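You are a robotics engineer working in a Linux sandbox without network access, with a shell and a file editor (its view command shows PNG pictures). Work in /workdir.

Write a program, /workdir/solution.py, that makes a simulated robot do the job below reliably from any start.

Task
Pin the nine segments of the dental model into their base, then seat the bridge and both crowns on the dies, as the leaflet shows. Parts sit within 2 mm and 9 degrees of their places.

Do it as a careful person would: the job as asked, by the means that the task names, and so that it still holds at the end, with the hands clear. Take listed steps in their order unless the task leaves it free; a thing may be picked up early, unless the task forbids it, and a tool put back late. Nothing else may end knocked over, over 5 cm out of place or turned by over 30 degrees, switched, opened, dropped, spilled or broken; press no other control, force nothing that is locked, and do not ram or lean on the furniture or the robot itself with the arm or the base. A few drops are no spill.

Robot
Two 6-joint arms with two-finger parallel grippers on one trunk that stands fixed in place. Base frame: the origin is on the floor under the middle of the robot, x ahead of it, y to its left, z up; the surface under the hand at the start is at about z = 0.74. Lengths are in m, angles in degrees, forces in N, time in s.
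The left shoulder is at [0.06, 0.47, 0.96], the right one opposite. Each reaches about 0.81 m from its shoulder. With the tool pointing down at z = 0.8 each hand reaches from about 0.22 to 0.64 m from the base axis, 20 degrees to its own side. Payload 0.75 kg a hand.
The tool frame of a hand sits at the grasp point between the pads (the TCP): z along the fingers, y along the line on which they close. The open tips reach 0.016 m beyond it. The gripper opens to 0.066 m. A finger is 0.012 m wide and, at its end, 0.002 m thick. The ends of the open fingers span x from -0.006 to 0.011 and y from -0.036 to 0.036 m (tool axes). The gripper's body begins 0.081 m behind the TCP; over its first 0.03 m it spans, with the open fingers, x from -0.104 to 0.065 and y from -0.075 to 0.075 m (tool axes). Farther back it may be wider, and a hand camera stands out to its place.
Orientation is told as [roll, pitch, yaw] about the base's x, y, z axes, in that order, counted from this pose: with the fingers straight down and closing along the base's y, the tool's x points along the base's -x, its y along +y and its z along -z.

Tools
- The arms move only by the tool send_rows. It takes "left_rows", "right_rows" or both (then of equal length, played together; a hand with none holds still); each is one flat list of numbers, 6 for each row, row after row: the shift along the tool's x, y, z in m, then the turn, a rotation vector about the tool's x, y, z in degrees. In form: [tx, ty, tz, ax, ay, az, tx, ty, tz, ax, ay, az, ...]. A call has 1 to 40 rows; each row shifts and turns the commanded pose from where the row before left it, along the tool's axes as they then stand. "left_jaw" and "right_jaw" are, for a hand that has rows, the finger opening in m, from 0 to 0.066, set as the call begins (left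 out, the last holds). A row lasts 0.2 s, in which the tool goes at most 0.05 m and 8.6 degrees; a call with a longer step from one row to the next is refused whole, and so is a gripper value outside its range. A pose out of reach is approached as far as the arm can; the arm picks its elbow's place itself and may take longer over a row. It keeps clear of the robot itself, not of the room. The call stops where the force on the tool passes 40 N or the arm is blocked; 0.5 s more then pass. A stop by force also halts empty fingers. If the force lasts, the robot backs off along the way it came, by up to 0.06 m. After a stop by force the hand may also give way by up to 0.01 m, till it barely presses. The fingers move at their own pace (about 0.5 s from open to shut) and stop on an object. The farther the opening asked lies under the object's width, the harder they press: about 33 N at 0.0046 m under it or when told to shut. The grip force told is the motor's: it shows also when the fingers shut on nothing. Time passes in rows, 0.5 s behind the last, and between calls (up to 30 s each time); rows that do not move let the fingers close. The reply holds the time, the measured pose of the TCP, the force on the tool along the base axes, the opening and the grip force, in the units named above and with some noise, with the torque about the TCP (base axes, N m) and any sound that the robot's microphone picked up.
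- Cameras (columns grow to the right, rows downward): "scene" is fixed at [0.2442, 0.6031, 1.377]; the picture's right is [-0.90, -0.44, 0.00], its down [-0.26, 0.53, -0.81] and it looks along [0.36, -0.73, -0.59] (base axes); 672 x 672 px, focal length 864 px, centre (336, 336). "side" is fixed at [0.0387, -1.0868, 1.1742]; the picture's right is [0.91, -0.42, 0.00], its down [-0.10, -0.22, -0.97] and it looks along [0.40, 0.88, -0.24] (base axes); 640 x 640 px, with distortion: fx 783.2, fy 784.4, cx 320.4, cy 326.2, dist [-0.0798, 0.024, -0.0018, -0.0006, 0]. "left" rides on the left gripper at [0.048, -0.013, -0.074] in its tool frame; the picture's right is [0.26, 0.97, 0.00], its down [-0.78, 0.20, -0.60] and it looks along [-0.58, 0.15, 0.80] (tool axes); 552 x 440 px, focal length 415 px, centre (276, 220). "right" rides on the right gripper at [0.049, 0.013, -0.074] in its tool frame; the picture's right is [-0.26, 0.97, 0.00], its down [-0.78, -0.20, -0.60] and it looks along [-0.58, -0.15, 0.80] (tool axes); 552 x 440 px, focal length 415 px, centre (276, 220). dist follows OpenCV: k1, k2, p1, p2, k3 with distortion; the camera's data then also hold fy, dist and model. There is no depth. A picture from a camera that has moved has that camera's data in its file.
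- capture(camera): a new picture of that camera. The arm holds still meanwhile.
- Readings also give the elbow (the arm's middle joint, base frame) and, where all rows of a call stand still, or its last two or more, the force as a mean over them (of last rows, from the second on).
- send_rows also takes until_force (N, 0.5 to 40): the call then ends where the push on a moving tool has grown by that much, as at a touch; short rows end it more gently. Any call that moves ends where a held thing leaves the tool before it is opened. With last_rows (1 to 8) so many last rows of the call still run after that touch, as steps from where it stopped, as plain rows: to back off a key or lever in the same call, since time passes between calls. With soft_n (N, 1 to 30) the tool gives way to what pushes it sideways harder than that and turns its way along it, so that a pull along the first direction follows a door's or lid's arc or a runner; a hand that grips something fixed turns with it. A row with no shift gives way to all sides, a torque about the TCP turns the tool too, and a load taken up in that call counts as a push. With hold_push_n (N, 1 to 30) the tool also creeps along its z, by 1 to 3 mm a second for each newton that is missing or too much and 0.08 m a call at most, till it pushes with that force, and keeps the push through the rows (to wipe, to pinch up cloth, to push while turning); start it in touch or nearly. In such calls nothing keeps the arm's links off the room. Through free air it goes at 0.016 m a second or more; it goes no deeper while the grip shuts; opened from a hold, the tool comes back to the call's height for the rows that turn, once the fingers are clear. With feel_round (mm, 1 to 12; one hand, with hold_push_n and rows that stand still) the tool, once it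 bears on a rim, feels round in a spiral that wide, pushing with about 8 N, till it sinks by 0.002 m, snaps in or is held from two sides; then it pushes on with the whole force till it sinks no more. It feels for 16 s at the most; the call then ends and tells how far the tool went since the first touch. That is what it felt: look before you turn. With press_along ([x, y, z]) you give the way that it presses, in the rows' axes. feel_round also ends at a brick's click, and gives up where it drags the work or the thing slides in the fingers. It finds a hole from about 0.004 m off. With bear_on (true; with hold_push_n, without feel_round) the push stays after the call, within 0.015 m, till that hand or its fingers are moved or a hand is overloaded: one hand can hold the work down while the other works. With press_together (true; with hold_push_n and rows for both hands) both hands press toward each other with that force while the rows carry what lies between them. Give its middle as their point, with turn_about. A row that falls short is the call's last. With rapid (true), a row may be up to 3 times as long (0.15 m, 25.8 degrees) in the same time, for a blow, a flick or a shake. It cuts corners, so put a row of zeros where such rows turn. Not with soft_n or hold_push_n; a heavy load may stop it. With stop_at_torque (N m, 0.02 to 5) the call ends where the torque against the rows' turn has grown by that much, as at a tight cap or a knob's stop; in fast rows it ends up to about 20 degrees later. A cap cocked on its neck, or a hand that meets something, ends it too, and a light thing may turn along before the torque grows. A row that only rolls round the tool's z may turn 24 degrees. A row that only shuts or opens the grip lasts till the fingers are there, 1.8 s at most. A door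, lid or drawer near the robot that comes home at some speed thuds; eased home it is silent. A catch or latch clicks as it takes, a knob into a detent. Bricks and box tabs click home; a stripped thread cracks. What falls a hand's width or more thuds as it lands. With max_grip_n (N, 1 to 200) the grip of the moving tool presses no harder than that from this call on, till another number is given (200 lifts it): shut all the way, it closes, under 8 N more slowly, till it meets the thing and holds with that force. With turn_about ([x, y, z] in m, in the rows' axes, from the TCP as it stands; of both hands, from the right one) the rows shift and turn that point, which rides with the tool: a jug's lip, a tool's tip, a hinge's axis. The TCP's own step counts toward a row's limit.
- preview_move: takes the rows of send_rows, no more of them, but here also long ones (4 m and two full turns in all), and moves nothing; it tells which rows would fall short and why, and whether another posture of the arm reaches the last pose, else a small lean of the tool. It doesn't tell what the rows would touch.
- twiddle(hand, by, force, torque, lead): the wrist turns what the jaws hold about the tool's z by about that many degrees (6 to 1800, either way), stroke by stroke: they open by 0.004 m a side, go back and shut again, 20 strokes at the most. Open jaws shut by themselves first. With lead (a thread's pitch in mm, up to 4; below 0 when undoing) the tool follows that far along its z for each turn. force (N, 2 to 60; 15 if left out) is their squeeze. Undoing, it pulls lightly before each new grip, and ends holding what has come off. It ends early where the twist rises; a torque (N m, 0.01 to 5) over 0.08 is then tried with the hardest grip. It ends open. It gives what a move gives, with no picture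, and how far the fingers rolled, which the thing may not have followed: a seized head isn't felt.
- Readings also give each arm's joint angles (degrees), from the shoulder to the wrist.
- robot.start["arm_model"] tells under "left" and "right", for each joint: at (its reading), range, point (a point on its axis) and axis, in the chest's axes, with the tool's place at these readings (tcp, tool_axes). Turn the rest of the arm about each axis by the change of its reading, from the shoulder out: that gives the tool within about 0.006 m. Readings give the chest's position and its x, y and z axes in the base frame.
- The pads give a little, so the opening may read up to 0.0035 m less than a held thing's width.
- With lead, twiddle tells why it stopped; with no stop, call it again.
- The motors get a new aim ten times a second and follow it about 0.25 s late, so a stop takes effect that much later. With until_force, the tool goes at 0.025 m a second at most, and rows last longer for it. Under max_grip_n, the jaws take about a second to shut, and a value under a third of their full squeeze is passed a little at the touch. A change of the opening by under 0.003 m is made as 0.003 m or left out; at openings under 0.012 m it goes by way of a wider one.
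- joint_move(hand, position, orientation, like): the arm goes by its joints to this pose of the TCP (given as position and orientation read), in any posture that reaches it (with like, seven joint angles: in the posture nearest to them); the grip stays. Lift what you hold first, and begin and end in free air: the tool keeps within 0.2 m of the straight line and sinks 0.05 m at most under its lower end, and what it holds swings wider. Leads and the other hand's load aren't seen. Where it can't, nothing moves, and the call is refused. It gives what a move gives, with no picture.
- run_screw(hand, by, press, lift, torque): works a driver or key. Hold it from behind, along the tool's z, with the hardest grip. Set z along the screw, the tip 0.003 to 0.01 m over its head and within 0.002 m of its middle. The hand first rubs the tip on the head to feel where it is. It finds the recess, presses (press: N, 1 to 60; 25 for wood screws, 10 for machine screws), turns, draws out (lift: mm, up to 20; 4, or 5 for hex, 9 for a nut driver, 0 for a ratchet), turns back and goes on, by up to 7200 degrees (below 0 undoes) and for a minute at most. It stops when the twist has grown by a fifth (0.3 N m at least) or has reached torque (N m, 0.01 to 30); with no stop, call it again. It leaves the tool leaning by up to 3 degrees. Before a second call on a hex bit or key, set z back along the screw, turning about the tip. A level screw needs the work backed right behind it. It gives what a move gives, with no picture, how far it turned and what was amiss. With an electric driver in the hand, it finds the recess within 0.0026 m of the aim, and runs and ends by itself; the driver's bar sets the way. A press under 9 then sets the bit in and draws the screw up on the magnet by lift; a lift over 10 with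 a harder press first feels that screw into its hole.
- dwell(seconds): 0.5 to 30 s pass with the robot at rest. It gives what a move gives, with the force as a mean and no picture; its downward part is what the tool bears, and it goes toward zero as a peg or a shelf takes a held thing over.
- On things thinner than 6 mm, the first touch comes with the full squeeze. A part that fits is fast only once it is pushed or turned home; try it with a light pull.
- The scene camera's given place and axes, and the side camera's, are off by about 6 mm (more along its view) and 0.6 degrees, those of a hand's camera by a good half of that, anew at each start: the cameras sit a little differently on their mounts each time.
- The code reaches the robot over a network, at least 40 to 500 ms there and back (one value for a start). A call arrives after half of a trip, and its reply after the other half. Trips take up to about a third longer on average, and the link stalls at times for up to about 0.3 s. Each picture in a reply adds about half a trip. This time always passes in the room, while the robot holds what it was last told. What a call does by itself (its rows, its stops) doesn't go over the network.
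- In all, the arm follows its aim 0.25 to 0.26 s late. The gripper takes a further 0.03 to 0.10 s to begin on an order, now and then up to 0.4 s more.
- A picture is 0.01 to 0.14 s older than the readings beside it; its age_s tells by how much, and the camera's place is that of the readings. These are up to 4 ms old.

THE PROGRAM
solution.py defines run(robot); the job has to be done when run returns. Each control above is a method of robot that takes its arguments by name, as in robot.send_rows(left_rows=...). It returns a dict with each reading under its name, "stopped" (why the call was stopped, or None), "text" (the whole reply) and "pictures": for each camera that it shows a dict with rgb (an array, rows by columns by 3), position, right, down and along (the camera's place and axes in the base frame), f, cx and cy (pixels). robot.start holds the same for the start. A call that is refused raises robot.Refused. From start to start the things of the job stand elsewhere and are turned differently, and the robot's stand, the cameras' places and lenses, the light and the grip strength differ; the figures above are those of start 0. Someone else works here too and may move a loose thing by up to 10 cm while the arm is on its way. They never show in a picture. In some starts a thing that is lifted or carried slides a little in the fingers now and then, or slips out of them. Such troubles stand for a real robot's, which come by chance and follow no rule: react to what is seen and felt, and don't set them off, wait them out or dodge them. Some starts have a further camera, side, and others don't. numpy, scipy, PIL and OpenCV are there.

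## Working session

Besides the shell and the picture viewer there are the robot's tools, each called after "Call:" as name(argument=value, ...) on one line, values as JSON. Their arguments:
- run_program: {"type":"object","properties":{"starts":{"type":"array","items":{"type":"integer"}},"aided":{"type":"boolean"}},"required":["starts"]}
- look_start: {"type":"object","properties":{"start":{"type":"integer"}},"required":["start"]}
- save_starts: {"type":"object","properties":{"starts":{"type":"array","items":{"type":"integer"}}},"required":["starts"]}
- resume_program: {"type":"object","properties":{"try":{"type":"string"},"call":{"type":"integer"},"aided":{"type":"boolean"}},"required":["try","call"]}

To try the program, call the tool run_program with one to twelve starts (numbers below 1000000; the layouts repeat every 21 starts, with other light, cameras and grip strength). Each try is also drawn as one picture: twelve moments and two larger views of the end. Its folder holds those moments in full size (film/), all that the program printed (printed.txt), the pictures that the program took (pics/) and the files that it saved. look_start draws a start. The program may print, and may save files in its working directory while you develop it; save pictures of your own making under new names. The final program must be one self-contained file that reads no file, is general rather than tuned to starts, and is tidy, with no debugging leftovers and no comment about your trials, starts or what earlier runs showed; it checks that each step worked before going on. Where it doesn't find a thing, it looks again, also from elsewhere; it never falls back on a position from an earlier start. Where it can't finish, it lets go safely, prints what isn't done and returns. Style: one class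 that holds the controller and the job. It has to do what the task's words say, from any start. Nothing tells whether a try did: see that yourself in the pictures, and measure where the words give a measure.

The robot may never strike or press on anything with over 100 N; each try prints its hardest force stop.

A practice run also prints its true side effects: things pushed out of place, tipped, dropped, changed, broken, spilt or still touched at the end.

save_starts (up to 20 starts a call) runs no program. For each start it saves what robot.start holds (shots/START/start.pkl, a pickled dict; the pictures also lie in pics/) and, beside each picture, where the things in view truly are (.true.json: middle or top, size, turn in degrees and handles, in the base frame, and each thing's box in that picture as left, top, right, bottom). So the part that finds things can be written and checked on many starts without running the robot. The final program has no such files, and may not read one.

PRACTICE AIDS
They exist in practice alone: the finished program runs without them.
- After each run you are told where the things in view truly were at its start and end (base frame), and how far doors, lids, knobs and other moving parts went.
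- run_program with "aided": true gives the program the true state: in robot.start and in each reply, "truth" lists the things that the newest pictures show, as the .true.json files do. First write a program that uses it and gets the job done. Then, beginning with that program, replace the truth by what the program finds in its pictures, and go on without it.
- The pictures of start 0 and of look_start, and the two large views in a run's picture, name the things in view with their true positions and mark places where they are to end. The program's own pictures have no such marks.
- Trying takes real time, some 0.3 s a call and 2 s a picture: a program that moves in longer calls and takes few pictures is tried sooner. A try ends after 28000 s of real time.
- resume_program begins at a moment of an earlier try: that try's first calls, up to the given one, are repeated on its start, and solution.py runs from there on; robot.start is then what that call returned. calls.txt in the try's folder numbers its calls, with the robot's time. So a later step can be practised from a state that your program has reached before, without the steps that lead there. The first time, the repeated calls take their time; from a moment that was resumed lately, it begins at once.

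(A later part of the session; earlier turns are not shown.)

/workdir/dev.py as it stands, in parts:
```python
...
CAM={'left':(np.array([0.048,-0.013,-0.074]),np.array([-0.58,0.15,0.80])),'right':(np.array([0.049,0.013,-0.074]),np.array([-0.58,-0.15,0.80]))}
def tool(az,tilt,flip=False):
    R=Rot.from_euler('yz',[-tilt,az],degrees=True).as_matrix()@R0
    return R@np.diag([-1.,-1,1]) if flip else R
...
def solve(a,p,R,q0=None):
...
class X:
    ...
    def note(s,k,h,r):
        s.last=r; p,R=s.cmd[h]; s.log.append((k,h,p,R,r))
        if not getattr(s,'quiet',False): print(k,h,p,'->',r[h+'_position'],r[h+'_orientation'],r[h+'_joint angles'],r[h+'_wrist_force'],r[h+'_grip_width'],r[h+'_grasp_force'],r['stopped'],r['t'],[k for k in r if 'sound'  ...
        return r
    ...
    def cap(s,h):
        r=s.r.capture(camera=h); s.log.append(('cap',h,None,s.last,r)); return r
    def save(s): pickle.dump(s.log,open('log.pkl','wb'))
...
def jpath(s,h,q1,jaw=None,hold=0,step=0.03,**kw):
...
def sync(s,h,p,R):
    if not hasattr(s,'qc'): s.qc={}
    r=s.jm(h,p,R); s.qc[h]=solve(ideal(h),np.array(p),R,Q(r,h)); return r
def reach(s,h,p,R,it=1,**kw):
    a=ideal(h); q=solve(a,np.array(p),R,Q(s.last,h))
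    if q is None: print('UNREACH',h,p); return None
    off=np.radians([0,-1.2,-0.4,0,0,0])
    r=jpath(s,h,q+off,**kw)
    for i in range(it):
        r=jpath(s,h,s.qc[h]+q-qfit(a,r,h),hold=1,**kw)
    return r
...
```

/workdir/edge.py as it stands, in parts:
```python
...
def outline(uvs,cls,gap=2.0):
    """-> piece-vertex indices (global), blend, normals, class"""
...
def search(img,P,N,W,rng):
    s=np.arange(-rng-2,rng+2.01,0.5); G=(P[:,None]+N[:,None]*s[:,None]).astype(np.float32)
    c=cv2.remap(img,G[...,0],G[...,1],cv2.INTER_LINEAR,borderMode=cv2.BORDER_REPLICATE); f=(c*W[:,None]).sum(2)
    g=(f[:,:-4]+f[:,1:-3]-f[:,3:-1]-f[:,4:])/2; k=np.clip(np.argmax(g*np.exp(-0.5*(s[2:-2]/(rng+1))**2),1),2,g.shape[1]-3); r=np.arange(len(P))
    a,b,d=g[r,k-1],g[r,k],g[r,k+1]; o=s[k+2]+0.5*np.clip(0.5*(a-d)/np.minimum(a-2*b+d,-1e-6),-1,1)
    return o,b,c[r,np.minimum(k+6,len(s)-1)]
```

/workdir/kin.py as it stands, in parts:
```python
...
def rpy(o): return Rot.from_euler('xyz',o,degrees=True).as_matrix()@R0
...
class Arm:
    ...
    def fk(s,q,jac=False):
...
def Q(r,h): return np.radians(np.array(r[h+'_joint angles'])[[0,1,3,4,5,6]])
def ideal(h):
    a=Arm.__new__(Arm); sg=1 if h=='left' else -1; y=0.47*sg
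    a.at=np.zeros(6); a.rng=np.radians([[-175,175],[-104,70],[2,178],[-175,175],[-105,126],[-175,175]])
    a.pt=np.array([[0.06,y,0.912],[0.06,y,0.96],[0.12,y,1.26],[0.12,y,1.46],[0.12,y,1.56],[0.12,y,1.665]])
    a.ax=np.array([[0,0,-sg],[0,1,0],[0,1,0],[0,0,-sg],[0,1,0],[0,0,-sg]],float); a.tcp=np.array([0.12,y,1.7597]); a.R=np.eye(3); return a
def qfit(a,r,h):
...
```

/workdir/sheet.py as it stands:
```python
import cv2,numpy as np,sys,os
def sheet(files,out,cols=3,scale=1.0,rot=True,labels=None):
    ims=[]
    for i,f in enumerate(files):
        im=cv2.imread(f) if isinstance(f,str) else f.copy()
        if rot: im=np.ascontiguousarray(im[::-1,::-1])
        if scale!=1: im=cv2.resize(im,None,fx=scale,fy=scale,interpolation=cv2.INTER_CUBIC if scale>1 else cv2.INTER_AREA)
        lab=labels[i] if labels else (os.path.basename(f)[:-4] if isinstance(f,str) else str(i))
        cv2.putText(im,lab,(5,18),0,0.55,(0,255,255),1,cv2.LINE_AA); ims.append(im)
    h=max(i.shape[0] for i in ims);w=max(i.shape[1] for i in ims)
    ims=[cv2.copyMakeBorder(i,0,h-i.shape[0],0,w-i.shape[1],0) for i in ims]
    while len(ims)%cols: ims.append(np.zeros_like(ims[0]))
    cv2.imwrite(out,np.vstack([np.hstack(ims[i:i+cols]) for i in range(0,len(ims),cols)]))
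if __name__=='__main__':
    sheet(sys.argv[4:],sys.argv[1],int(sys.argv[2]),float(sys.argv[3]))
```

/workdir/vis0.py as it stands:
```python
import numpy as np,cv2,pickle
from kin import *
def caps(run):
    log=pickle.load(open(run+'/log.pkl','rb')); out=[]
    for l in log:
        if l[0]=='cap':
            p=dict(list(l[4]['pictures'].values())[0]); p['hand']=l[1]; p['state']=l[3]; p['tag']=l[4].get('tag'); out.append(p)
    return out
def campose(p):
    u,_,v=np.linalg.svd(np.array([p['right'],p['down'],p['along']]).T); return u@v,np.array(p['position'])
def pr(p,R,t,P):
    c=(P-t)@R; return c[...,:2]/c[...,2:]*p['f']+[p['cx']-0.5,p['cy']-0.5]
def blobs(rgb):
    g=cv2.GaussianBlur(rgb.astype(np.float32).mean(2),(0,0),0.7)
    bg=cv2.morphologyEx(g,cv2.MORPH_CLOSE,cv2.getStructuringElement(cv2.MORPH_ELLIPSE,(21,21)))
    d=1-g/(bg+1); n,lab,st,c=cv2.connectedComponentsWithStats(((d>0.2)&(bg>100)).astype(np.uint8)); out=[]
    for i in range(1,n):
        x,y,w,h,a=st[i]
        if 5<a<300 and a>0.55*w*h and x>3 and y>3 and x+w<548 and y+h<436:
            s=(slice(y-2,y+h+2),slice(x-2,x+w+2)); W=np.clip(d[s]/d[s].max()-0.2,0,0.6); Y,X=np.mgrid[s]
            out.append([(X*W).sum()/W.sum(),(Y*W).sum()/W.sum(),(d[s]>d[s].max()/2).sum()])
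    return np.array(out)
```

```bash
cd /workdir; python - <<'E'
from kin import *
np.set_printoptions(precision=4,suppress=True,linewidth=200)
for s in range(0,40,3):
    st=pickle.load(open(f'shots/{s}/start.pkl','rb'))
    e=[]
    for h in('left','right'):
        a=ideal(h); q=qfit(a,st,h); p,R=a.fk(q); e+=[np.abs(p-st[h+'_position']).max()*1e3,np.degrees(np.abs(q-Q(st,h)).max())]
    P=st['pictures']
    print(s,st['chest position'],np.round(e,2),{k:(round(v['f'],1),v['cx'],v['rgb'].shape[:2]) for k,v in P.items()}, st['left_position'],st['right_position'])
print(st['arm_model']['right']); print({k:v for k,v in P['right'].items() if k!='rgb'}); print([k for k in st])
for s in range(0,40,5):
    st=pickle.load(open(f'shots/{s}/start.pkl','rb'))
    for h in('left','right'):
        p=st['pictures'][h]; R=rpy(st[h+'_orientation']); print(h,R.T@(np.array(p['position'])-st[h+'_position']),R.T@p['right'],R.T@p['along'])
E
```

```text
0 [0.0001, 0.0, 0.96] [0.06 0.08 0.05 0.15] {'scene': (863.6, 336.0, (672, 672)), 'right': (415.4, 276.0, (440, 552)), 'left': (415.4, 276.0, (440, 552)), 'side': (783.2, 320.4, (640, 640))} [0.3429, 0.083, 1.0098] [0.341, -0.2413, 1.0279]
3 [-0.0, -0.0001, 0.9601] [0.08 0.1  0.03 0.09] {'scene': (678.9, 336.0, (672, 672)), 'right': (415.4, 276.0, (440, 552)), 'left': (415.4, 276.0, (440, 552)), 'side': (637.2, 320.4, (640, 640))} [0.3496, 0.0448, 1.0173] [0.3614, -0.2617, 1.0678]
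6 [0.0001, -0.0001, 0.96] [0.03 0.13 0.02 0.12] {'scene': (704.3, 336.0, (672, 672)), 'right': (415.4, 276.0, (440, 552)), 'left': (415.4, 276.0, (440, 552)), 'side': (783.2, 320.4, (640, 640))} [0.2868, 0.0335, 1.0549] [0.3522, -0.2252, 1.0711]
9 [0.0, 0.0002, 0.9601] [0.01 0.08 0.05 0.17] {'scene': (662.2, 336.0, (672, 672)), 'right': (415.4, 276.0, (440, 552)), 'left': (415.4, 276.0, (440, 552)), 'side': (625.6, 320.4, (640, 640))} [0.3511, 0.0319, 0.9899] [0.3715, -0.3009, 0.996]
12 [-0.0002, 0.0001, 0.9601] [0.06 0.17 0.07 0.21] {'scene': (923.2, 336.0, (672, 672)), 'right': (415.4, 276.0, (440, 552)), 'left': (415.4, 276.0, (440, 552)), 'side': (611.6, 320.4, (640, 640))} [0.3449, 0.0774, 1.0244] [0.4344, -0.3043, 0.9877]
15 [0.0001, 0.0001, 0.96] [0.02 0.07 0.05 0.13] {'scene': (627.0, 336.0, (672, 672)), 'right': (415.4, 276.0, (440, 552)), 'left': (415.4, 276.0, (440, 552)), 'side': (736.2, 320.4, (640, 640))} [0.2869, 0.0334, 1.0436] [0.345, -0.2358, 1.0935]
18 [0.0, -0.0, 0.9601] [0.08 0.15 0.04 0.06] {'scene': (650.4, 336.0, (672, 672)), 'right': (415.4, 276.0, (440, 552)), 'left': (415.4, 276.0, (440, 552)), 'side': (783.2, 320.4, (640, 640))} [0.3486, 0.0528, 0.9626] [0.3208, -0.2689, 1.0599]
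21 [0.0, -0.0001, 0.9599] [0.02 0.11 0.07 0.11] {'scene': (923.2, 336.0, (672, 672)), 'right': (415.4, 276.0, (440, 552)), 'left': (415.4, 276.0, (440, 552)), 'side': (772.1, 320.4, (640, 640))} [0.2824, 0.0605, 1.0518] [0.4037, -0.2401, 1.0082]
24 [-0.0, 0.0001, 0.9599] [0.11 0.25 0.03 0.1 ] {'scene': (923.2, 336.0, (672, 672)), 'right': (415.4, 276.0, (440, 552)), 'left': (415.4, 276.0, (440, 552)), 'side': (783.2, 320.4, (640, 640))} [0.3495, 0.0418, 0.9621] [0.3452, -0.2359, 1.0015]
27 [-0.0001, 0.0001, 0.9602] [0.02 0.12 0.06 0.11] {'scene': (923.2, 336.0, (672, 672)), 'right': (415.4, 276.0, (440, 552)), 'left': (415.4, 276.0, (440, 552)), 'side': (624.2, 320.4, (640, 640))} [0.3425, 0.0846, 1.0179] [0.3994, -0.337, 1.0556]
30 [-0.0001, 0.0001, 0.9599] [0.07 0.21 0.05 0.09] {'scene': (668.1, 336.0, (672, 672)), 'right': (415.4, 276.0, (440, 552)), 'left': (415.4, 276.0, (440, 552)), 'side': (651.4, 320.4, (640, 640))} [0.3451, 0.0735, 0.9628] [0.4026, -0.2828, 1.0123]
33 [-0.0, -0.0001, 0.96] [0.04 0.15 0.05 0.15] {'scene': (711.0, 336.0, (672, 672)), 'right': (415.4, 276.0, (440, 552)), 'left': (415.4, 276.0, (440, 552)), 'side': (672.7, 320.4, (640, 640))} [0.3469, 0.064, 0.998] [0.4213, -0.2509, 1.0156]
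36 [0.0001, -0.0, 0.9599] [0.08 0.08 0.04 0.08] {'scene': (639.3, 336.0, (672, 672)), 'right': (415.4, 276.0, (440, 552)), 'left': (415.4, 276.0, (440, 552)), 'side': (618.2, 320.4, (640, 640))} [0.3471, 0.0615, 0.9628] [0.3393, -0.3107, 1.0639]
39 [-0.0, 0.0001, 0.9597] [0.06 0.1  0.06 0.17] {'scene': (888.3, 336.0, (672, 672)), 'right': (415.4, 276.0, (440, 552)), 'left': (415.4, 276.0, (440, 552)), 'side': (633.8, 320.4, (640, 640))} [0.3432, 0.0829, 0.9632] [0.3587, -0.2145, 1.0271]
{'at': [40.51, 7.36, 0.0, 87.05, 0.04, 86.62, 40.26], 'range': [[-175.0, 175.0], [-104.0, 70.0], [0.0, 0.0], [2.0, 178.0], [-175.0, 175.0], [-105.0, 126.0], [-175.0, 175.0]], 'point': [[0.06, -0.47, -0.0481], [0.06, -0.47, 0.0], [0.06, -0.47, 0.0], [0.1341, -0.4067, 0.2899], [0.2857, -0.2771, 0.2745], [0.3615, -0.2123, 0.2668], [0.36, -0.2135, 0.1621]], 'axis': [[0.0, 0.0, 1.0], [-0.6496, 0.7602, 0.0], [0.0, 0.0, 0.0], [-0.6496, 0.7602, 0.0], [0.758, 0.6477, -0.077], [-0.6496, 0.7603, 0.0006], [-0.0141, -0.0112, -0.9998]], 'slides': [False, False, False, False, False, False, False], 'tcp': [0.3588, -0.2146, 0.0671], 'tool_axes': [[-0.9999, -0.0035, 0.0134], [-0.0037, 0.9999, -0.0112], [-0.0133, -0.0112, -0.9998]]}
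{'position': array([ 0.3116, -0.2017,  1.101 ]), 'right': array([ 0.252 ,  0.9677, -0.0136]), 'down': array([ 0.7851, -0.1961,  0.5875]), 'along': array([ 0.5658, -0.1588, -0.8092]), 'f': 415.4, 'cx': 276.0, 'cy': 220.0, 'age_s': 0.032}
['stopped', 'text', 't', 'left_position', 'left_orientation', 'left_wrist_force', 'left_moment', 'left_grip_width', 'left_grasp_force', 'left_joint angles', 'left_elbow', 'right_position', 'right_orientation', 'right_wrist_force', 'right_moment', 'right_grip_width', 'right_grasp_force', 'right_joint angles', 'right_elbow', 'chest position', 'chest axes', 'pictures', 'arm_model']
left [ 0.0482 -0.0136 -0.0749] [0.2543 0.9671 0.0009] [-0.5767  0.1509  0.8029]
right [ 0.0483  0.0135 -0.0735] [-0.257   0.9664  0.0022] [-0.5763 -0.1551  0.8025]
left [ 0.048  -0.0125 -0.0751] [ 0.2581  0.9661 -0.0001] [-0.5753  0.1538  0.8035]
right [ 0.0495  0.0133 -0.0736] [-0.255   0.9669  0.001 ] [-0.5763 -0.1528  0.8028]
left [ 0.0489 -0.0128 -0.0749] [ 0.256   0.9667 -0.002 ] [-0.5751  0.154   0.8033]
right [ 0.0479  0.0118 -0.0735] [-0.2559  0.9667 -0.0012] [-0.5766 -0.1518  0.8028]
left [ 0.0483 -0.0133 -0.0747] [0.2552 0.9669 0.0015] [-0.5782  0.1513  0.8017]
right [ 0.0477  0.0134 -0.0736] [-0.2575  0.9662  0.0006] [-0.5769 -0.1544  0.8021]
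left [ 0.0491 -0.0128 -0.0752] [ 0.2547  0.9671 -0.0003] [-0.577   0.1522  0.8024]
right [ 0.0491  0.0119 -0.0732] [-0.2581  0.9662 -0.0001] [-0.5763 -0.1539  0.8027]
left [ 0.0487 -0.0126 -0.0748] [ 0.2577  0.9662 -0.0001] [-0.5768  0.1539  0.8023]
right [ 0.0489  0.012  -0.0734] [-0.2557  0.9668 -0.0006] [-0.5774 -0.1523  0.8021]
left [ 0.048  -0.0125 -0.0754] [ 0.2561  0.9666 -0.0011] [-0.5762  0.1535  0.8027]
right [ 0.0494  0.0133 -0.0733] [-0.2562  0.9666 -0.0009] [-0.5773 -0.1524  0.8022]
left [ 0.0487 -0.013  -0.075 ] [0.2559 0.9667 0.0004] [-0.5762  0.1521  0.803 ]
right [ 0.0481  0.0135 -0.0736] [-0.2562  0.9666  0.001 ] [-0.5764 -0.1536  0.8026]
```

```bash
cd /workdir; python - <<'E'
import cv2,numpy as np
from sheet import sheet
ims=[]
for h in('right','left'):
  for s in range(0,12):
    im=cv2.imread(f'shots/{s}/pics/000_{h}.png')[::-1,::-1]
    if h=='right': a=im[300:380,110:190]; b=im[220:300,390:470]
    else: a=im[220:300,82:162]; b=im[300:380,362:442]
    t=cv2.resize(np.hstack([a,b]),None,fx=2.5,fy=2.5,interpolation=cv2.INTER_CUBIC); ims.append(t)
sheet(ims,'tmp/a.png',4,1,rot=False)
E
```

```text
(no output)
```

View /workdir/tmp/a.png

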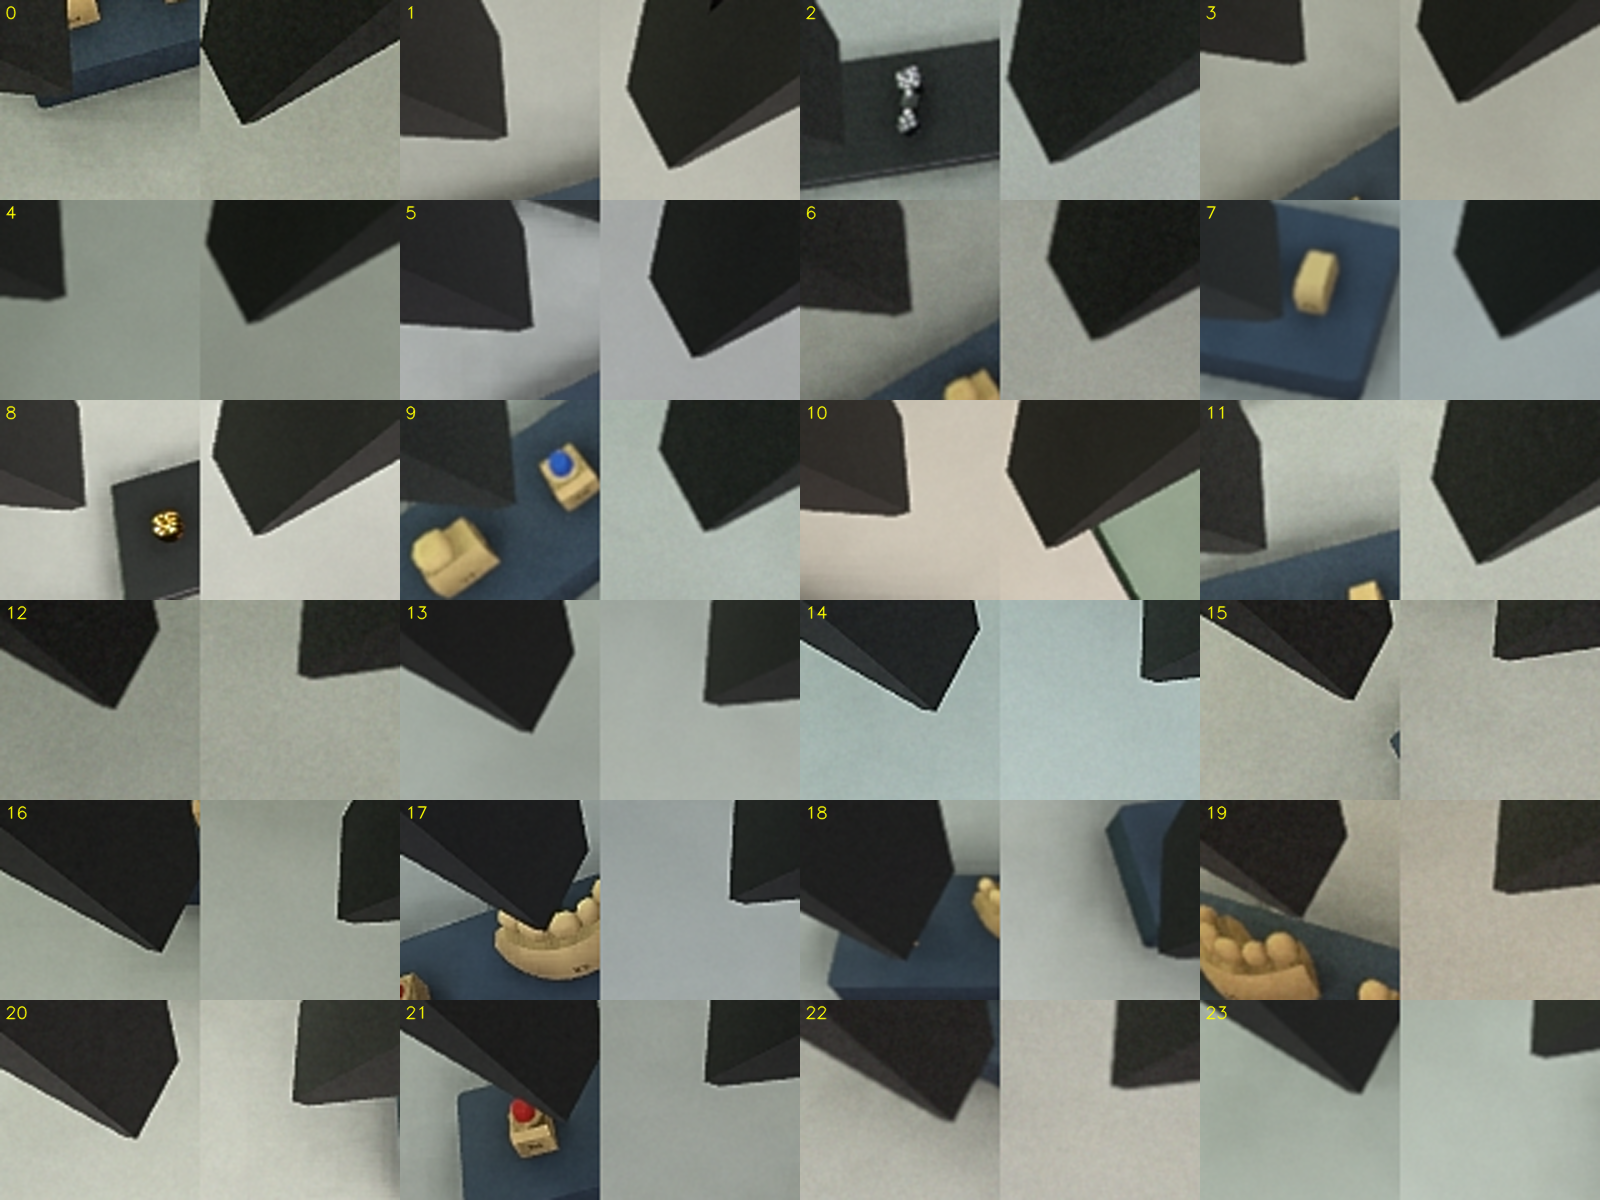

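```bash
cd /workdir; cat > solution.py <<'E'
import sys; sys.path.insert(0,'/workdir')
from dev import *
def run(robot):
    x=X(robot)
    sync(x,'left',[0.33,0.25,1.0],tool(0,0)); sync(x,'right',[0.33,-0.2,1.0],tool(0,0))
    for h,y in (('right',-0.12),('left',0.12)):
        reach(x,h,[0.30,y,0.86],tool(0,0),it=0)
        for w in (0.066,0.045,0.03,0.018,0.008,0.0):
            x.note('jaw',h,robot.send_rows(**{h+'_rows':[0.]*18,h+'_jaw':w})); x.cap(h)
        reach(x,h,[0.30,y*2,1.0],tool(0,0),it=0,jaw=0.066)
    R=tool(90,90)
    sync(x,'right',[0.36,-0.1,0.92],R)
    reach(x,'right',[0.36,0.0,0.90],R,jaw=0.03)
    Rl=tool(-90,37,True); c,a=CAM['left']
    p=np.array([0.36,-0.005,0.90])-Rl@(c+0.155*a)
    sync(x,'left',p+[0,0.06,0.03],Rl); reach(x,'left',p,Rl)
    for roll in (0,-30,-60,-90,-120,-150,-170,30,60,90,135):
        q=x.qc['right'].copy() if roll==0 else q
        q2=q.copy(); q2[5]+=np.radians(roll); q2[5]=np.clip(q2[5],-3.0,3.0)
        jpath(x,'right',q2,hold=2); x.cap('left')
    x.save()
E
```

```text
(no output)
```

Call:
run_program(starts=[0], aided=true)

```text
start 0: the program ran to its end; ended at 56 s after 58 calls; force stops 0; side effects: none; picture: runs/010_start0/film.png
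truly, at the start (base frame, m): front teeth segment middle [0.59, 0.203, 0.768], turned -57.0 degrees; canine segment middle [0.613, 0.162, 0.768], turned -57.0 degrees; premolar segment middle [0.5, -0.177, 0.768], turned -85.0 degrees; blue die middle [0.51, -0.286, 0.767], turned -85.0 degrees; green die middle [0.632, 0.133, 0.767], turned -57.0 degrees; purple die middle [0.503, -0.212, 0.767], turned -85.0 degrees; bare ridge segment middle [0.513, -0.319, 0.763], turned -85.0 degrees; red die middle [0.561, 0.242, 0.767], turned -57.0 degrees; back molar segment middle [0.507, -0.248, 0.767], turned -85.0 degrees; gold crown middle [0.598, -0.21, 0.75], turned -87.0 degrees; white crown middle [0.603, -0.3, 0.75], turned -87.0 degrees; silver bridge middle [0.601, -0.255, 0.75], turned 3.0 degrees; die stand middle [0.507, -0.248, 0.751], turned -85.0 degrees; die stand middle [0.596, 0.187, 0.751], turned -57.0 degrees; mixing tile middle [0.6, -0.255, 0.743], turned -87.0 degrees
truly, at the end (base frame, m): front teeth segment middle [0.59, 0.203, 0.768], turned -57.0 degrees; canine segment middle [0.613, 0.162, 0.768], turned -57.0 degrees; premolar segment middle [0.5, -0.177, 0.768], turned -85.0 degrees; blue die middle [0.51, -0.286, 0.767], turned -85.0 degrees; green die middle [0.632, 0.133, 0.767], turned -57.0 degrees; purple die middle [0.503, -0.212, 0.767], turned -85.0 degrees; bare ridge segment middle [0.513, -0.319, 0.763], turned -85.0 degrees; red die middle [0.561, 0.242, 0.767], turned -57.0 degrees; back molar segment middle [0.507, -0.248, 0.767], turned -85.0 degrees; gold crown middle [0.598, -0.21, 0.75], turned -87.0 degrees; white crown middle [0.603, -0.3, 0.75], turned -87.0 degrees; silver bridge middle [0.601, -0.255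, 0.75], turned 3.0 degrees; die stand middle [0.507, -0.248, 0.751], turned -85.0 degrees; die stand middle [0.596, 0.187, 0.751], turned -57.0 degrees; mixing tile middle [0.6, -0.255, 0.743], turned -87.0 degrees
7 0.0048 0.9091] -> [0.3623, 0.0, 0.8986] [122.0, -89.7, -32.4] [41.9, 40.5, 0.0, 106.3, 127.3, 68.5, -154.0] [-4.1, -2.8, 1.9] 0.0306 0.1 None 33.9 []
jm left [0.3702 0.0516 0.9951] -> [0.3674, 0.0559, 0.9843] [0.9, 35.5, 90.0] [43.8, 16.5, 0.0, 89.7, 32.7, 53.0, 118.2] [-3.3, 4.0, -0.9] 0.0658 0.1 None 35.6 []
jp left [ 0.3711 -0.0094  0.9797] -> [0.369, -0.0054, 0.9681] [0.0, 36.8, 89.6] [48.9, 25.3, 0.0, 79.8, 31.2, 50.1, 123.5] [-4.6, 5.2, 0.1] 0.0658 0.0 None 36.8 []
jp left [ 0.3723 -0.0125  0.9767] -> [0.3718, -0.0082, 0.9653] [-0.4, 37.1, 90.2] [49.1, 25.8, 0.0, 79.6, 31.1, 48.9, 124.0] [-3.1, 4.8, -0.9] 0.0658 0.1 None 37.8 []
jp right [0.3617 0.0048 0.9091] -> [0.3626, 0.0007, 0.899] [145.9, -89.7, -56.2] [42.0, 40.6, 0.0, 106.1, 127.4, 68.5, -154.0] [-1.9, -3.1, 2.1] 0.0306 0.1 None 39.0 []
jp right [0.3617 0.0048 0.9091] -> [0.3618, 0.0008, 0.8991] [-91.2, -72.8, -179.1] [42.0, 40.7, 0.0, 106.1, 127.3, 68.7, -171.4] [-2.0, -2.4, 2.6] 0.0306 0.0 None 40.7 []
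jp right [0.3617 0.0048 0.9091] -> [0.3622, 0.0012, 0.8993] [-91.4, -72.6, -179.0] [42.1, 40.7, 0.0, 106.0, 127.6, 68.6, -171.7] [-0.9, -1.2, 1.9] 0.0306 0.1 None 42.0 []
jp right [0.3617 0.0048 0.9091] -> [0.3621, 0.0013, 0.8992] [-91.4, -72.6, -179.0] [42.1, 40.7, 0.0, 106.0, 127.6, 68.6, -171.7] [-0.9, -2.1, 1.5] 0.0306 0.0 None 43.4 []
jp right [0.3617 0.0048 0.9091] -> [0.3621, 0.0013, 0.899] [-91.4, -72.6, -179.0] [42.1, 40.7, 0.0, 106.0, 127.6, 68.6, -171.7] [-0.1, -0.5, 1.9] 0.0306 0.0 None 44.7 []
jp right [0.3617 0.0048 0.9091] -> [0.362, 0.0013, 0.8989] [-91.4, -72.6, -179.1] [42.1, 40.7, 0.0, 106.0, 127.6, 68.6, -171.7] [-0.4, -1.7, 0.9] 0.0306 0.0 None 46.0 []
jp right [0.3617 0.0048 0.9091] -> [0.3619, 0.0014, 0.8988] [-91.3, -72.6, -179.1] [42.1, 40.7, 0.0, 106.0, 127.6, 68.6, -171.7] [-0.5, -0.2, 0.3] 0.0306 0.0 None 47.3 []
jp right [0.3617 0.0048 0.9091] -> [0.3614, 0.0016, 0.8979] [90.3, -60.1, -0.5] [42.1, 40.7, 0.0, 106.0, 127.3, 68.5, -124.3] [-1.2, -0.8, 1.7] 0.0306 0.0 None 49.7 []
jp right [0.3617 0.0048 0.9091] -> [0.3616, 0.0017, 0.8976] [90.1, -29.7, -0.3] [42.1, 40.8, 0.0, 106.0, 127.4, 68.4, -93.9] [-0.6, -1.0, 0.8] 0.0306 0.0 None 51.6 []
jp right [0.3617 0.0048 0.9091] -> [0.362, 0.0018, 0.898] [90.2, 0.2, -0.4] [42.2, 40.8, 0.0, 106.0, 127.6, 68.4, -64.1] [-0.5, -1.3, 1.2] 0.0306 0.1 None 53.5 []
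jp right [0.3617 0.0048 0.9091] -> [0.3607, 0.002, 0.8982] [90.3, 44.9, 0.1] [42.2, 40.8, 0.0, 106.0, 127.3, 68.6, -19.2] [-1.5, -1.6, 0.9] 0.0306 0.1 None 55.8 []
```

```bash
cd /workdir; F=($(ls runs/010_start0/pics/*.png | grep -v 000_)); echo ${#F[@]}; python sheet.py tmp/a.png 4 0.75 ${F[0]} ${F[2]} ${F[4]} ${F[5]} ${F[12]} ${F[13]} ${F[19]} ${F[20]} ${F[21]} ${F[22]} ${F[9]} ${F[11]}
```

```text
23
```

View /workdir/tmp/a.png

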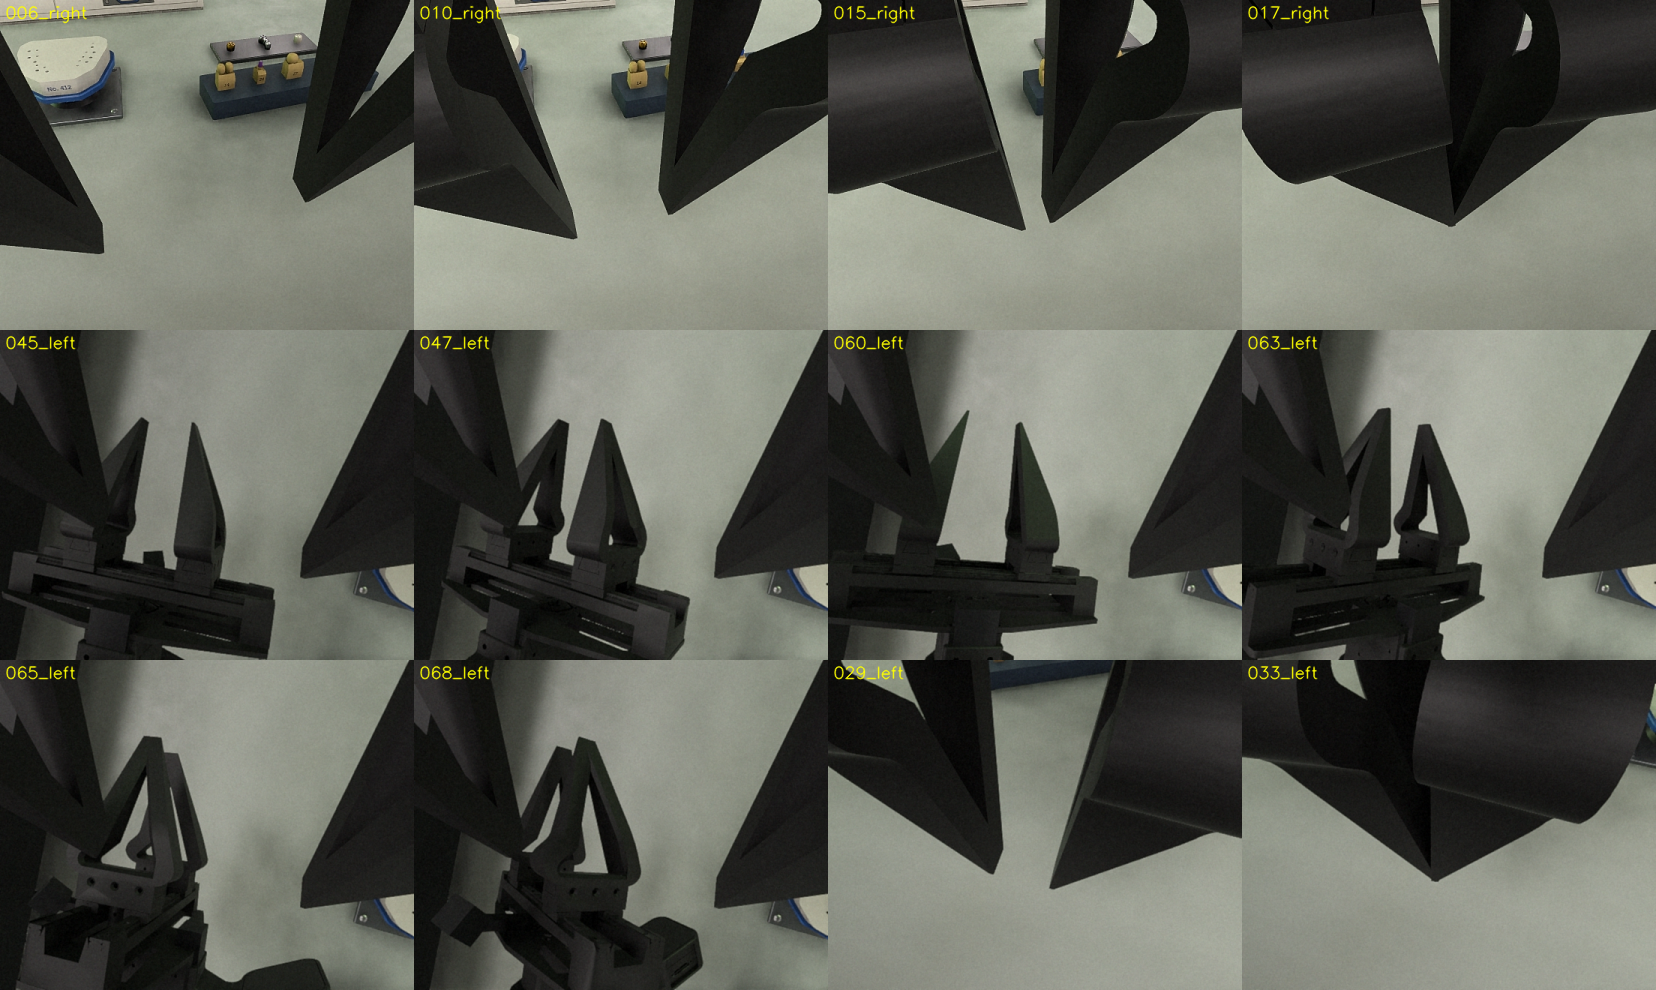

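```bash
cd /workdir; cat > fitfinger.py <<'E'
from vis0 import *
from edge import *
from sheet import sheet
np.set_printoptions(precision=2,suppress=True,linewidth=200)
ZB=-22
P=dict(zt=(16,1),xt0=(-3,3),xt1=(3.5,3),th=(1.5,1),xb0=(-14,4),xb1=(16,4),tb=(12,4),xo0=(-14,4),xo1=(16,4),yi=(0,1),yb=(0,1))
names=list(P); x0=np.array([P[n][0] for n in names],float); sd=np.array([P[n][1] for n in names],float)
def finger(x,w):
    p=dict(zip(names,x))
    V=np.array([(p['xt0'],p['yi'],p['zt']),(p['xt1'],p['yi'],p['zt']),(p['xt0'],p['th'],p['zt']),(p['xt1'],p['th'],p['zt']),(p['xb0'],p['yb'],ZB),(p['xb1'],p['yb'],ZB),(p['xo0'],p['tb'],ZB),(p['xo1'],p['tb'],ZB)])+[0,w/2,0]
    return np.vstack([V,V*[1,-1,1]])
def intool(c,st,h):
    R,t=campose(c); Rt=rpy(st[h+'_orientation']); return Rt.T@R,Rt.T@(t-st[h+'_position'])*1e3
O=[];cams=[];prior=[]
for s in range(40):
    st=pickle.load(open(f'shots/{s}/start.pkl','rb'))
    for h in('left','right'):
        c=st['pictures'][h]; cams.append(intool(c,st,h)); prior.append(([2]*3+[0.006]*3)); O.append((c,len(cams)-1,st[h+'_grip_width']*1e3,1))
C=caps('runs/010_start0')
for i,c in enumerate(C):
    if i<12:
        if i%6<4: O.append((c,0 if c['hand']=='left' else 1,c['state'][c['hand']+'_grip_width']*1e3,8))
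    elif i in(12,13,19,20,21,22):
        cams.append(intool(c,c['state'],'right')); prior.append([8]*3+[0.08]*3); O.append((c,len(cams)-1,30.6,8))
cam0=list(cams); x=x0.copy()
for c,*_ in O: c['img']=c['rgb'].astype(np.float32)
# coarse alignment by template
for k,(c,ci,w,wt) in enumerate(O):
    if k>=80 and ci<2: continue
    R,t=cams[ci]; M=np.zeros((440,552),np.float32); V=finger(x,w)
    for v in (V[:8],V[8:]): cv2.fillConvexPoly(M,cv2.convexHull(pr(c,R,t,v).astype(np.int32)),1)
    tip=np.zeros_like(M)
    for v in (V[:2],V[8:10]): cv2.circle(tip,tuple(pr(c,R,t,v.mean(0)).astype(int)),60,1,-1)
    M=(M-cv2.blur(M,(25,25)))*tip; m=(c['img'].max(2)<62).astype(np.float32); b=25 if ci<80 else 70
    r=cv2.matchTemplate(cv2.copyMakeBorder(m,b,b,b,b,cv2.BORDER_REPLICATE),M,cv2.TM_CCORR); _,_,_,(u,v)=cv2.minMaxLoc(r)
    d=np.linalg.norm(t-[0,0,10]); cams[ci]=(R,t-R@np.array([u-b,v-b,0])*d/415)
for it,rng in enumerate([14,12,10,8,6,5,4,3,3,2,2,2,2]):
    N=len(x)+6*len(cams); A=np.zeros((N,N)); b=np.zeros(N); tot=[]; draw=[]
    for c,ci,w,wt in O:
        R,t=cams[ci]; V=finger(x,w); D=np.stack([finger(x+e,w)-V for e in np.eye(len(x))],-1)
        i0,i1,tt,n,pc=outline([pr(c,R,t,V[:8]),pr(c,R,t,V[8:])],['tan','tan'],3)
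        z=((V-t)@R)[:,2]; tt=tt/z[i1]/(tt/z[i1]+(1-tt)/z[i0])
        X=V[i0]*(1-tt[:,None])+V[i1]*tt[:,None]; uv=pr(c,R,t,X)
        o,g,outc=search(c['img'],uv,n,np.full((len(uv),3),-1/3,np.float32),rng)
        ok=(g>30)&(uv>6).all(1)&(uv<[545,433]).all(1)&(X[:,2]>ZB+2)
        ww=wt*ok/(1+(o/(0.3*rng+0.1))**2)**2; Xc=(X-t)@R
        Jc=c['f']/Xc[:,2:]*np.c_[n,-(n*Xc[:,:2]).sum(1)/Xc[:,2]]; Jx=Jc@R.T
        J=np.c_[np.einsum('ni,nij->nj',Jx,D[i0]*(1-tt[:,None,None])+D[i1]*tt[:,None,None]),-Jx,np.cross(Jc,Xc)]; idx=np.r_[np.arange(len(x)),len(x)+6*ci+np.arange(6)]
        A[np.ix_(idx,idx)]+=J.T@(J*ww[:,None])*.3; b[idx]+=J.T@(ww*o)*.3; tot.append(o[ok]); draw.append((uv,ok))
    pw=np.r_[1/sd**2,1/np.array(prior).ravel()**2]; e=np.r_[x0-x,np.concatenate([np.r_[a[1]-c[1],Rot.from_matrix(c[0].T@a[0]).as_rotvec()] for a,c in zip(cam0,cams)])]
    d=np.linalg.solve(A+np.diag(pw),b+pw*e); x+=d[:len(x)]
    cams=[(R@Rot.from_rotvec(e[3:]).as_matrix(),t+e[:3]) for (R,t),e in zip(cams,d[len(x):].reshape(-1,6))]
    print(it,np.median(np.abs(np.concatenate(tot))).round(3),x)
print(dict(zip(names,x.round(2)))); E=-e[len(x):].reshape(-1,6)
for k in(0,1): print(E[k:80:2,:3].mean(0),E[k:80:2,:3].std(0),np.degrees(E[k:80:2,3:]).mean(0),np.degrees(E[k:80:2,3:]).std(0))
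print([round(float(np.median(np.abs(o))),2) for o in tot[80:]])
pickle.dump((dict(zip(names,x)),cams),open('tmp/finger.pkl','wb'))
ims=[]
for k in (80,83,87,88,92,93):
    im=O[k][0]['rgb'][...,::-1].copy()
    for (u,v),ok in zip(*draw[k]): cv2.circle(im,(int(u*8),int(v*8)),6,(0,255,0) if ok else (0,0,255),-1,cv2.LINE_AA,3)
    ims.append(im)
sheet(ims,'tmp/a.png',3,1)
E
python fitfinger.py
```

```text
0 3.598 [ 16.74  -1.41   8.2    1.48 -13.29  16.88  18.84 -10.49  16.92  -0.15   1.94]
1 1.338 [ 17.04  -1.77   8.21   1.66 -15.27  14.83  19.67 -14.65  15.84  -0.     3.54]
2 0.194 [ 17.06  -1.81   8.2    1.67 -15.7   15.07  19.23 -16.06  15.88   0.03   3.84]
3 0.108 [ 17.04  -1.81   8.21   1.67 -15.72  15.31  19.15 -15.91  15.9    0.04   3.86]
4 0.102 [ 16.99  -1.77   8.22   1.68 -15.68  15.4   19.14 -16.07  15.9    0.03   3.86]
5 0.1 [ 16.95  -1.72   8.28   1.68 -15.6   15.37  19.11 -16.09  15.95   0.03   3.85]
6 0.098 [ 16.92  -1.71   8.29   1.67 -15.58  15.28  19.09 -16.24  15.95   0.03   3.85]
7 0.097 [ 16.85  -1.69   8.3    1.67 -15.55  15.21  19.06 -16.25  15.95   0.03   3.84]
8 0.098 [ 16.81  -1.67   8.31   1.66 -15.54  15.24  19.05 -16.19  15.95   0.03   3.84]
9 0.096 [ 16.79  -1.65   8.32   1.67 -15.53  15.24  19.07 -16.17  15.95   0.02   3.83]
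10 0.097 [ 16.73  -1.63   8.34   1.67 -15.49  15.23  19.04 -16.16  15.95   0.02   3.83]
11 0.096 [ 16.73  -1.63   8.34   1.67 -15.47  15.15  19.03 -16.25  15.96   0.02   3.82]
12 0.096 [ 16.75  -1.62   8.35   1.68 -15.46  15.04  19.03 -16.37  15.98   0.02   3.82]
{'zt': np.float64(16.75), 'xt0': np.float64(-1.62), 'xt1': np.float64(8.35), 'th': np.float64(1.68), 'xb0': np.float64(-15.46), 'xb1': np.float64(15.04), 'tb': np.float64(19.03), 'xo0': np.float64(-16.37), 'xo1': np.float64(15.98), 'yi': np.float64(0.02), 'yb': np.float64(3.82)}
[ 0.56 -0.84  0.19] [2.68 1.91 2.62] [-0.    0.06 -0.06] [0.14 0.14 0.21]
[-0.5   0.32 -0.27] [2.71 1.86 2.7 ] [ 0.01 -0.07  0.08] [0.13 0.12 0.2 ]
[0.12, 0.17, 0.1, 0.13, 0.09, 0.17, 0.14, 0.15, 0.08, 0.08, 0.11, 0.68, 0.08, 1.3]
```

View /workdir/tmp/a.png

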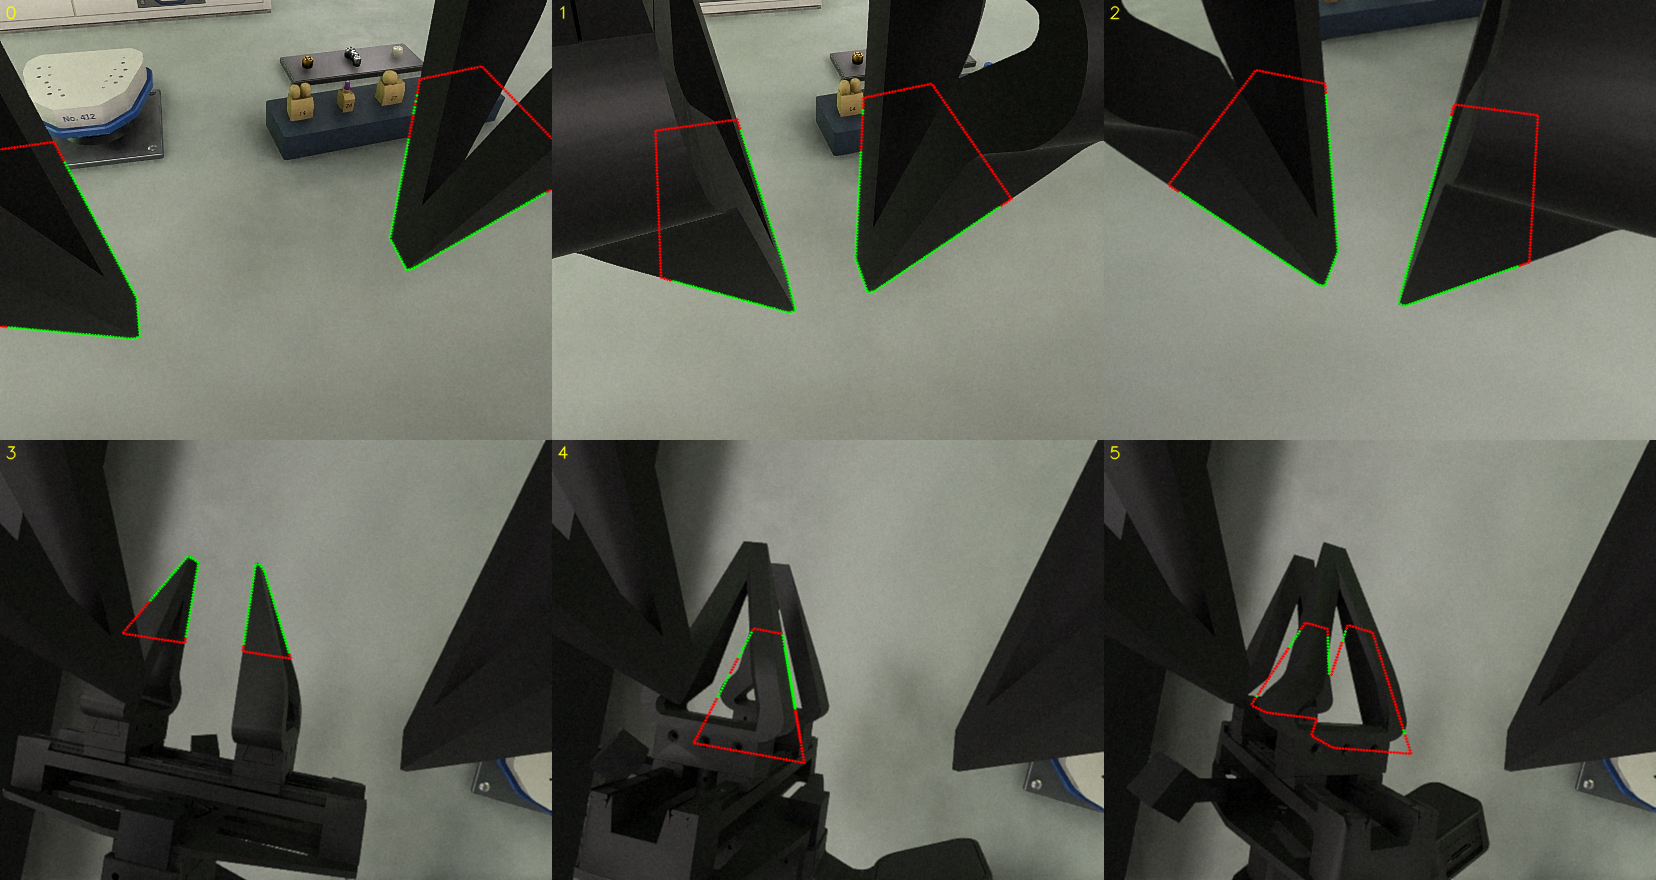

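```bash
cd /workdir; python - <<'E'
s=open('fitfinger.py').read()
s=s.replace("    R,t=cams[ci]; M=","    R,t=cams[ci]\n    if ci>80: t=t-R@sh\n    M=").replace("b=25 if ci<80 else 70","b=70 if ci==80 else 25").replace("cams[ci]=(R,t-R@np.array([u-b,v-b,0])*d/415)","cams[ci]=(R,t-R@np.array([u-b,v-b,0])*d/415)\n    if ci==80: sh=np.array([u-b,v-b,0])*d/415")
s=s.replace("[14,12,10,8,6,5,4,3,3,2,2,2,2]","[14,12,10,8,6,5,4,3,3]+[2]*12")
open('fitfinger.py','w').write(s)
E
python fitfinger.py | tail -6
```

```text
19 0.094 [ 16.66  -1.51   8.46   1.72 -15.29  13.1   18.94 -19.4   16.09   0.03   3.81]
20 0.095 [ 16.66  -1.5    8.47   1.73 -15.28  13.07  18.93 -19.46  16.11   0.03   3.81]
{'zt': np.float64(16.66), 'xt0': np.float64(-1.5), 'xt1': np.float64(8.47), 'th': np.float64(1.73), 'xb0': np.float64(-15.28), 'xb1': np.float64(13.07), 'tb': np.float64(18.93), 'xo0': np.float64(-19.46), 'xo1': np.float64(16.11), 'yi': np.float64(0.03), 'yb': np.float64(3.81)}
[ 0.55 -0.72  0.25] [2.68 1.73 2.48] [-0.    0.06 -0.06] [0.13 0.14 0.21]
[-0.37  0.29 -0.32] [2.71 1.88 2.7 ] [ 0.01 -0.07  0.08] [0.13 0.12 0.19]
[0.11, 0.19, 0.11, 0.12, 0.08, 0.17, 0.14, 0.15, 0.09, 0.11, 0.08, 0.07, 0.09, 0.06]
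```

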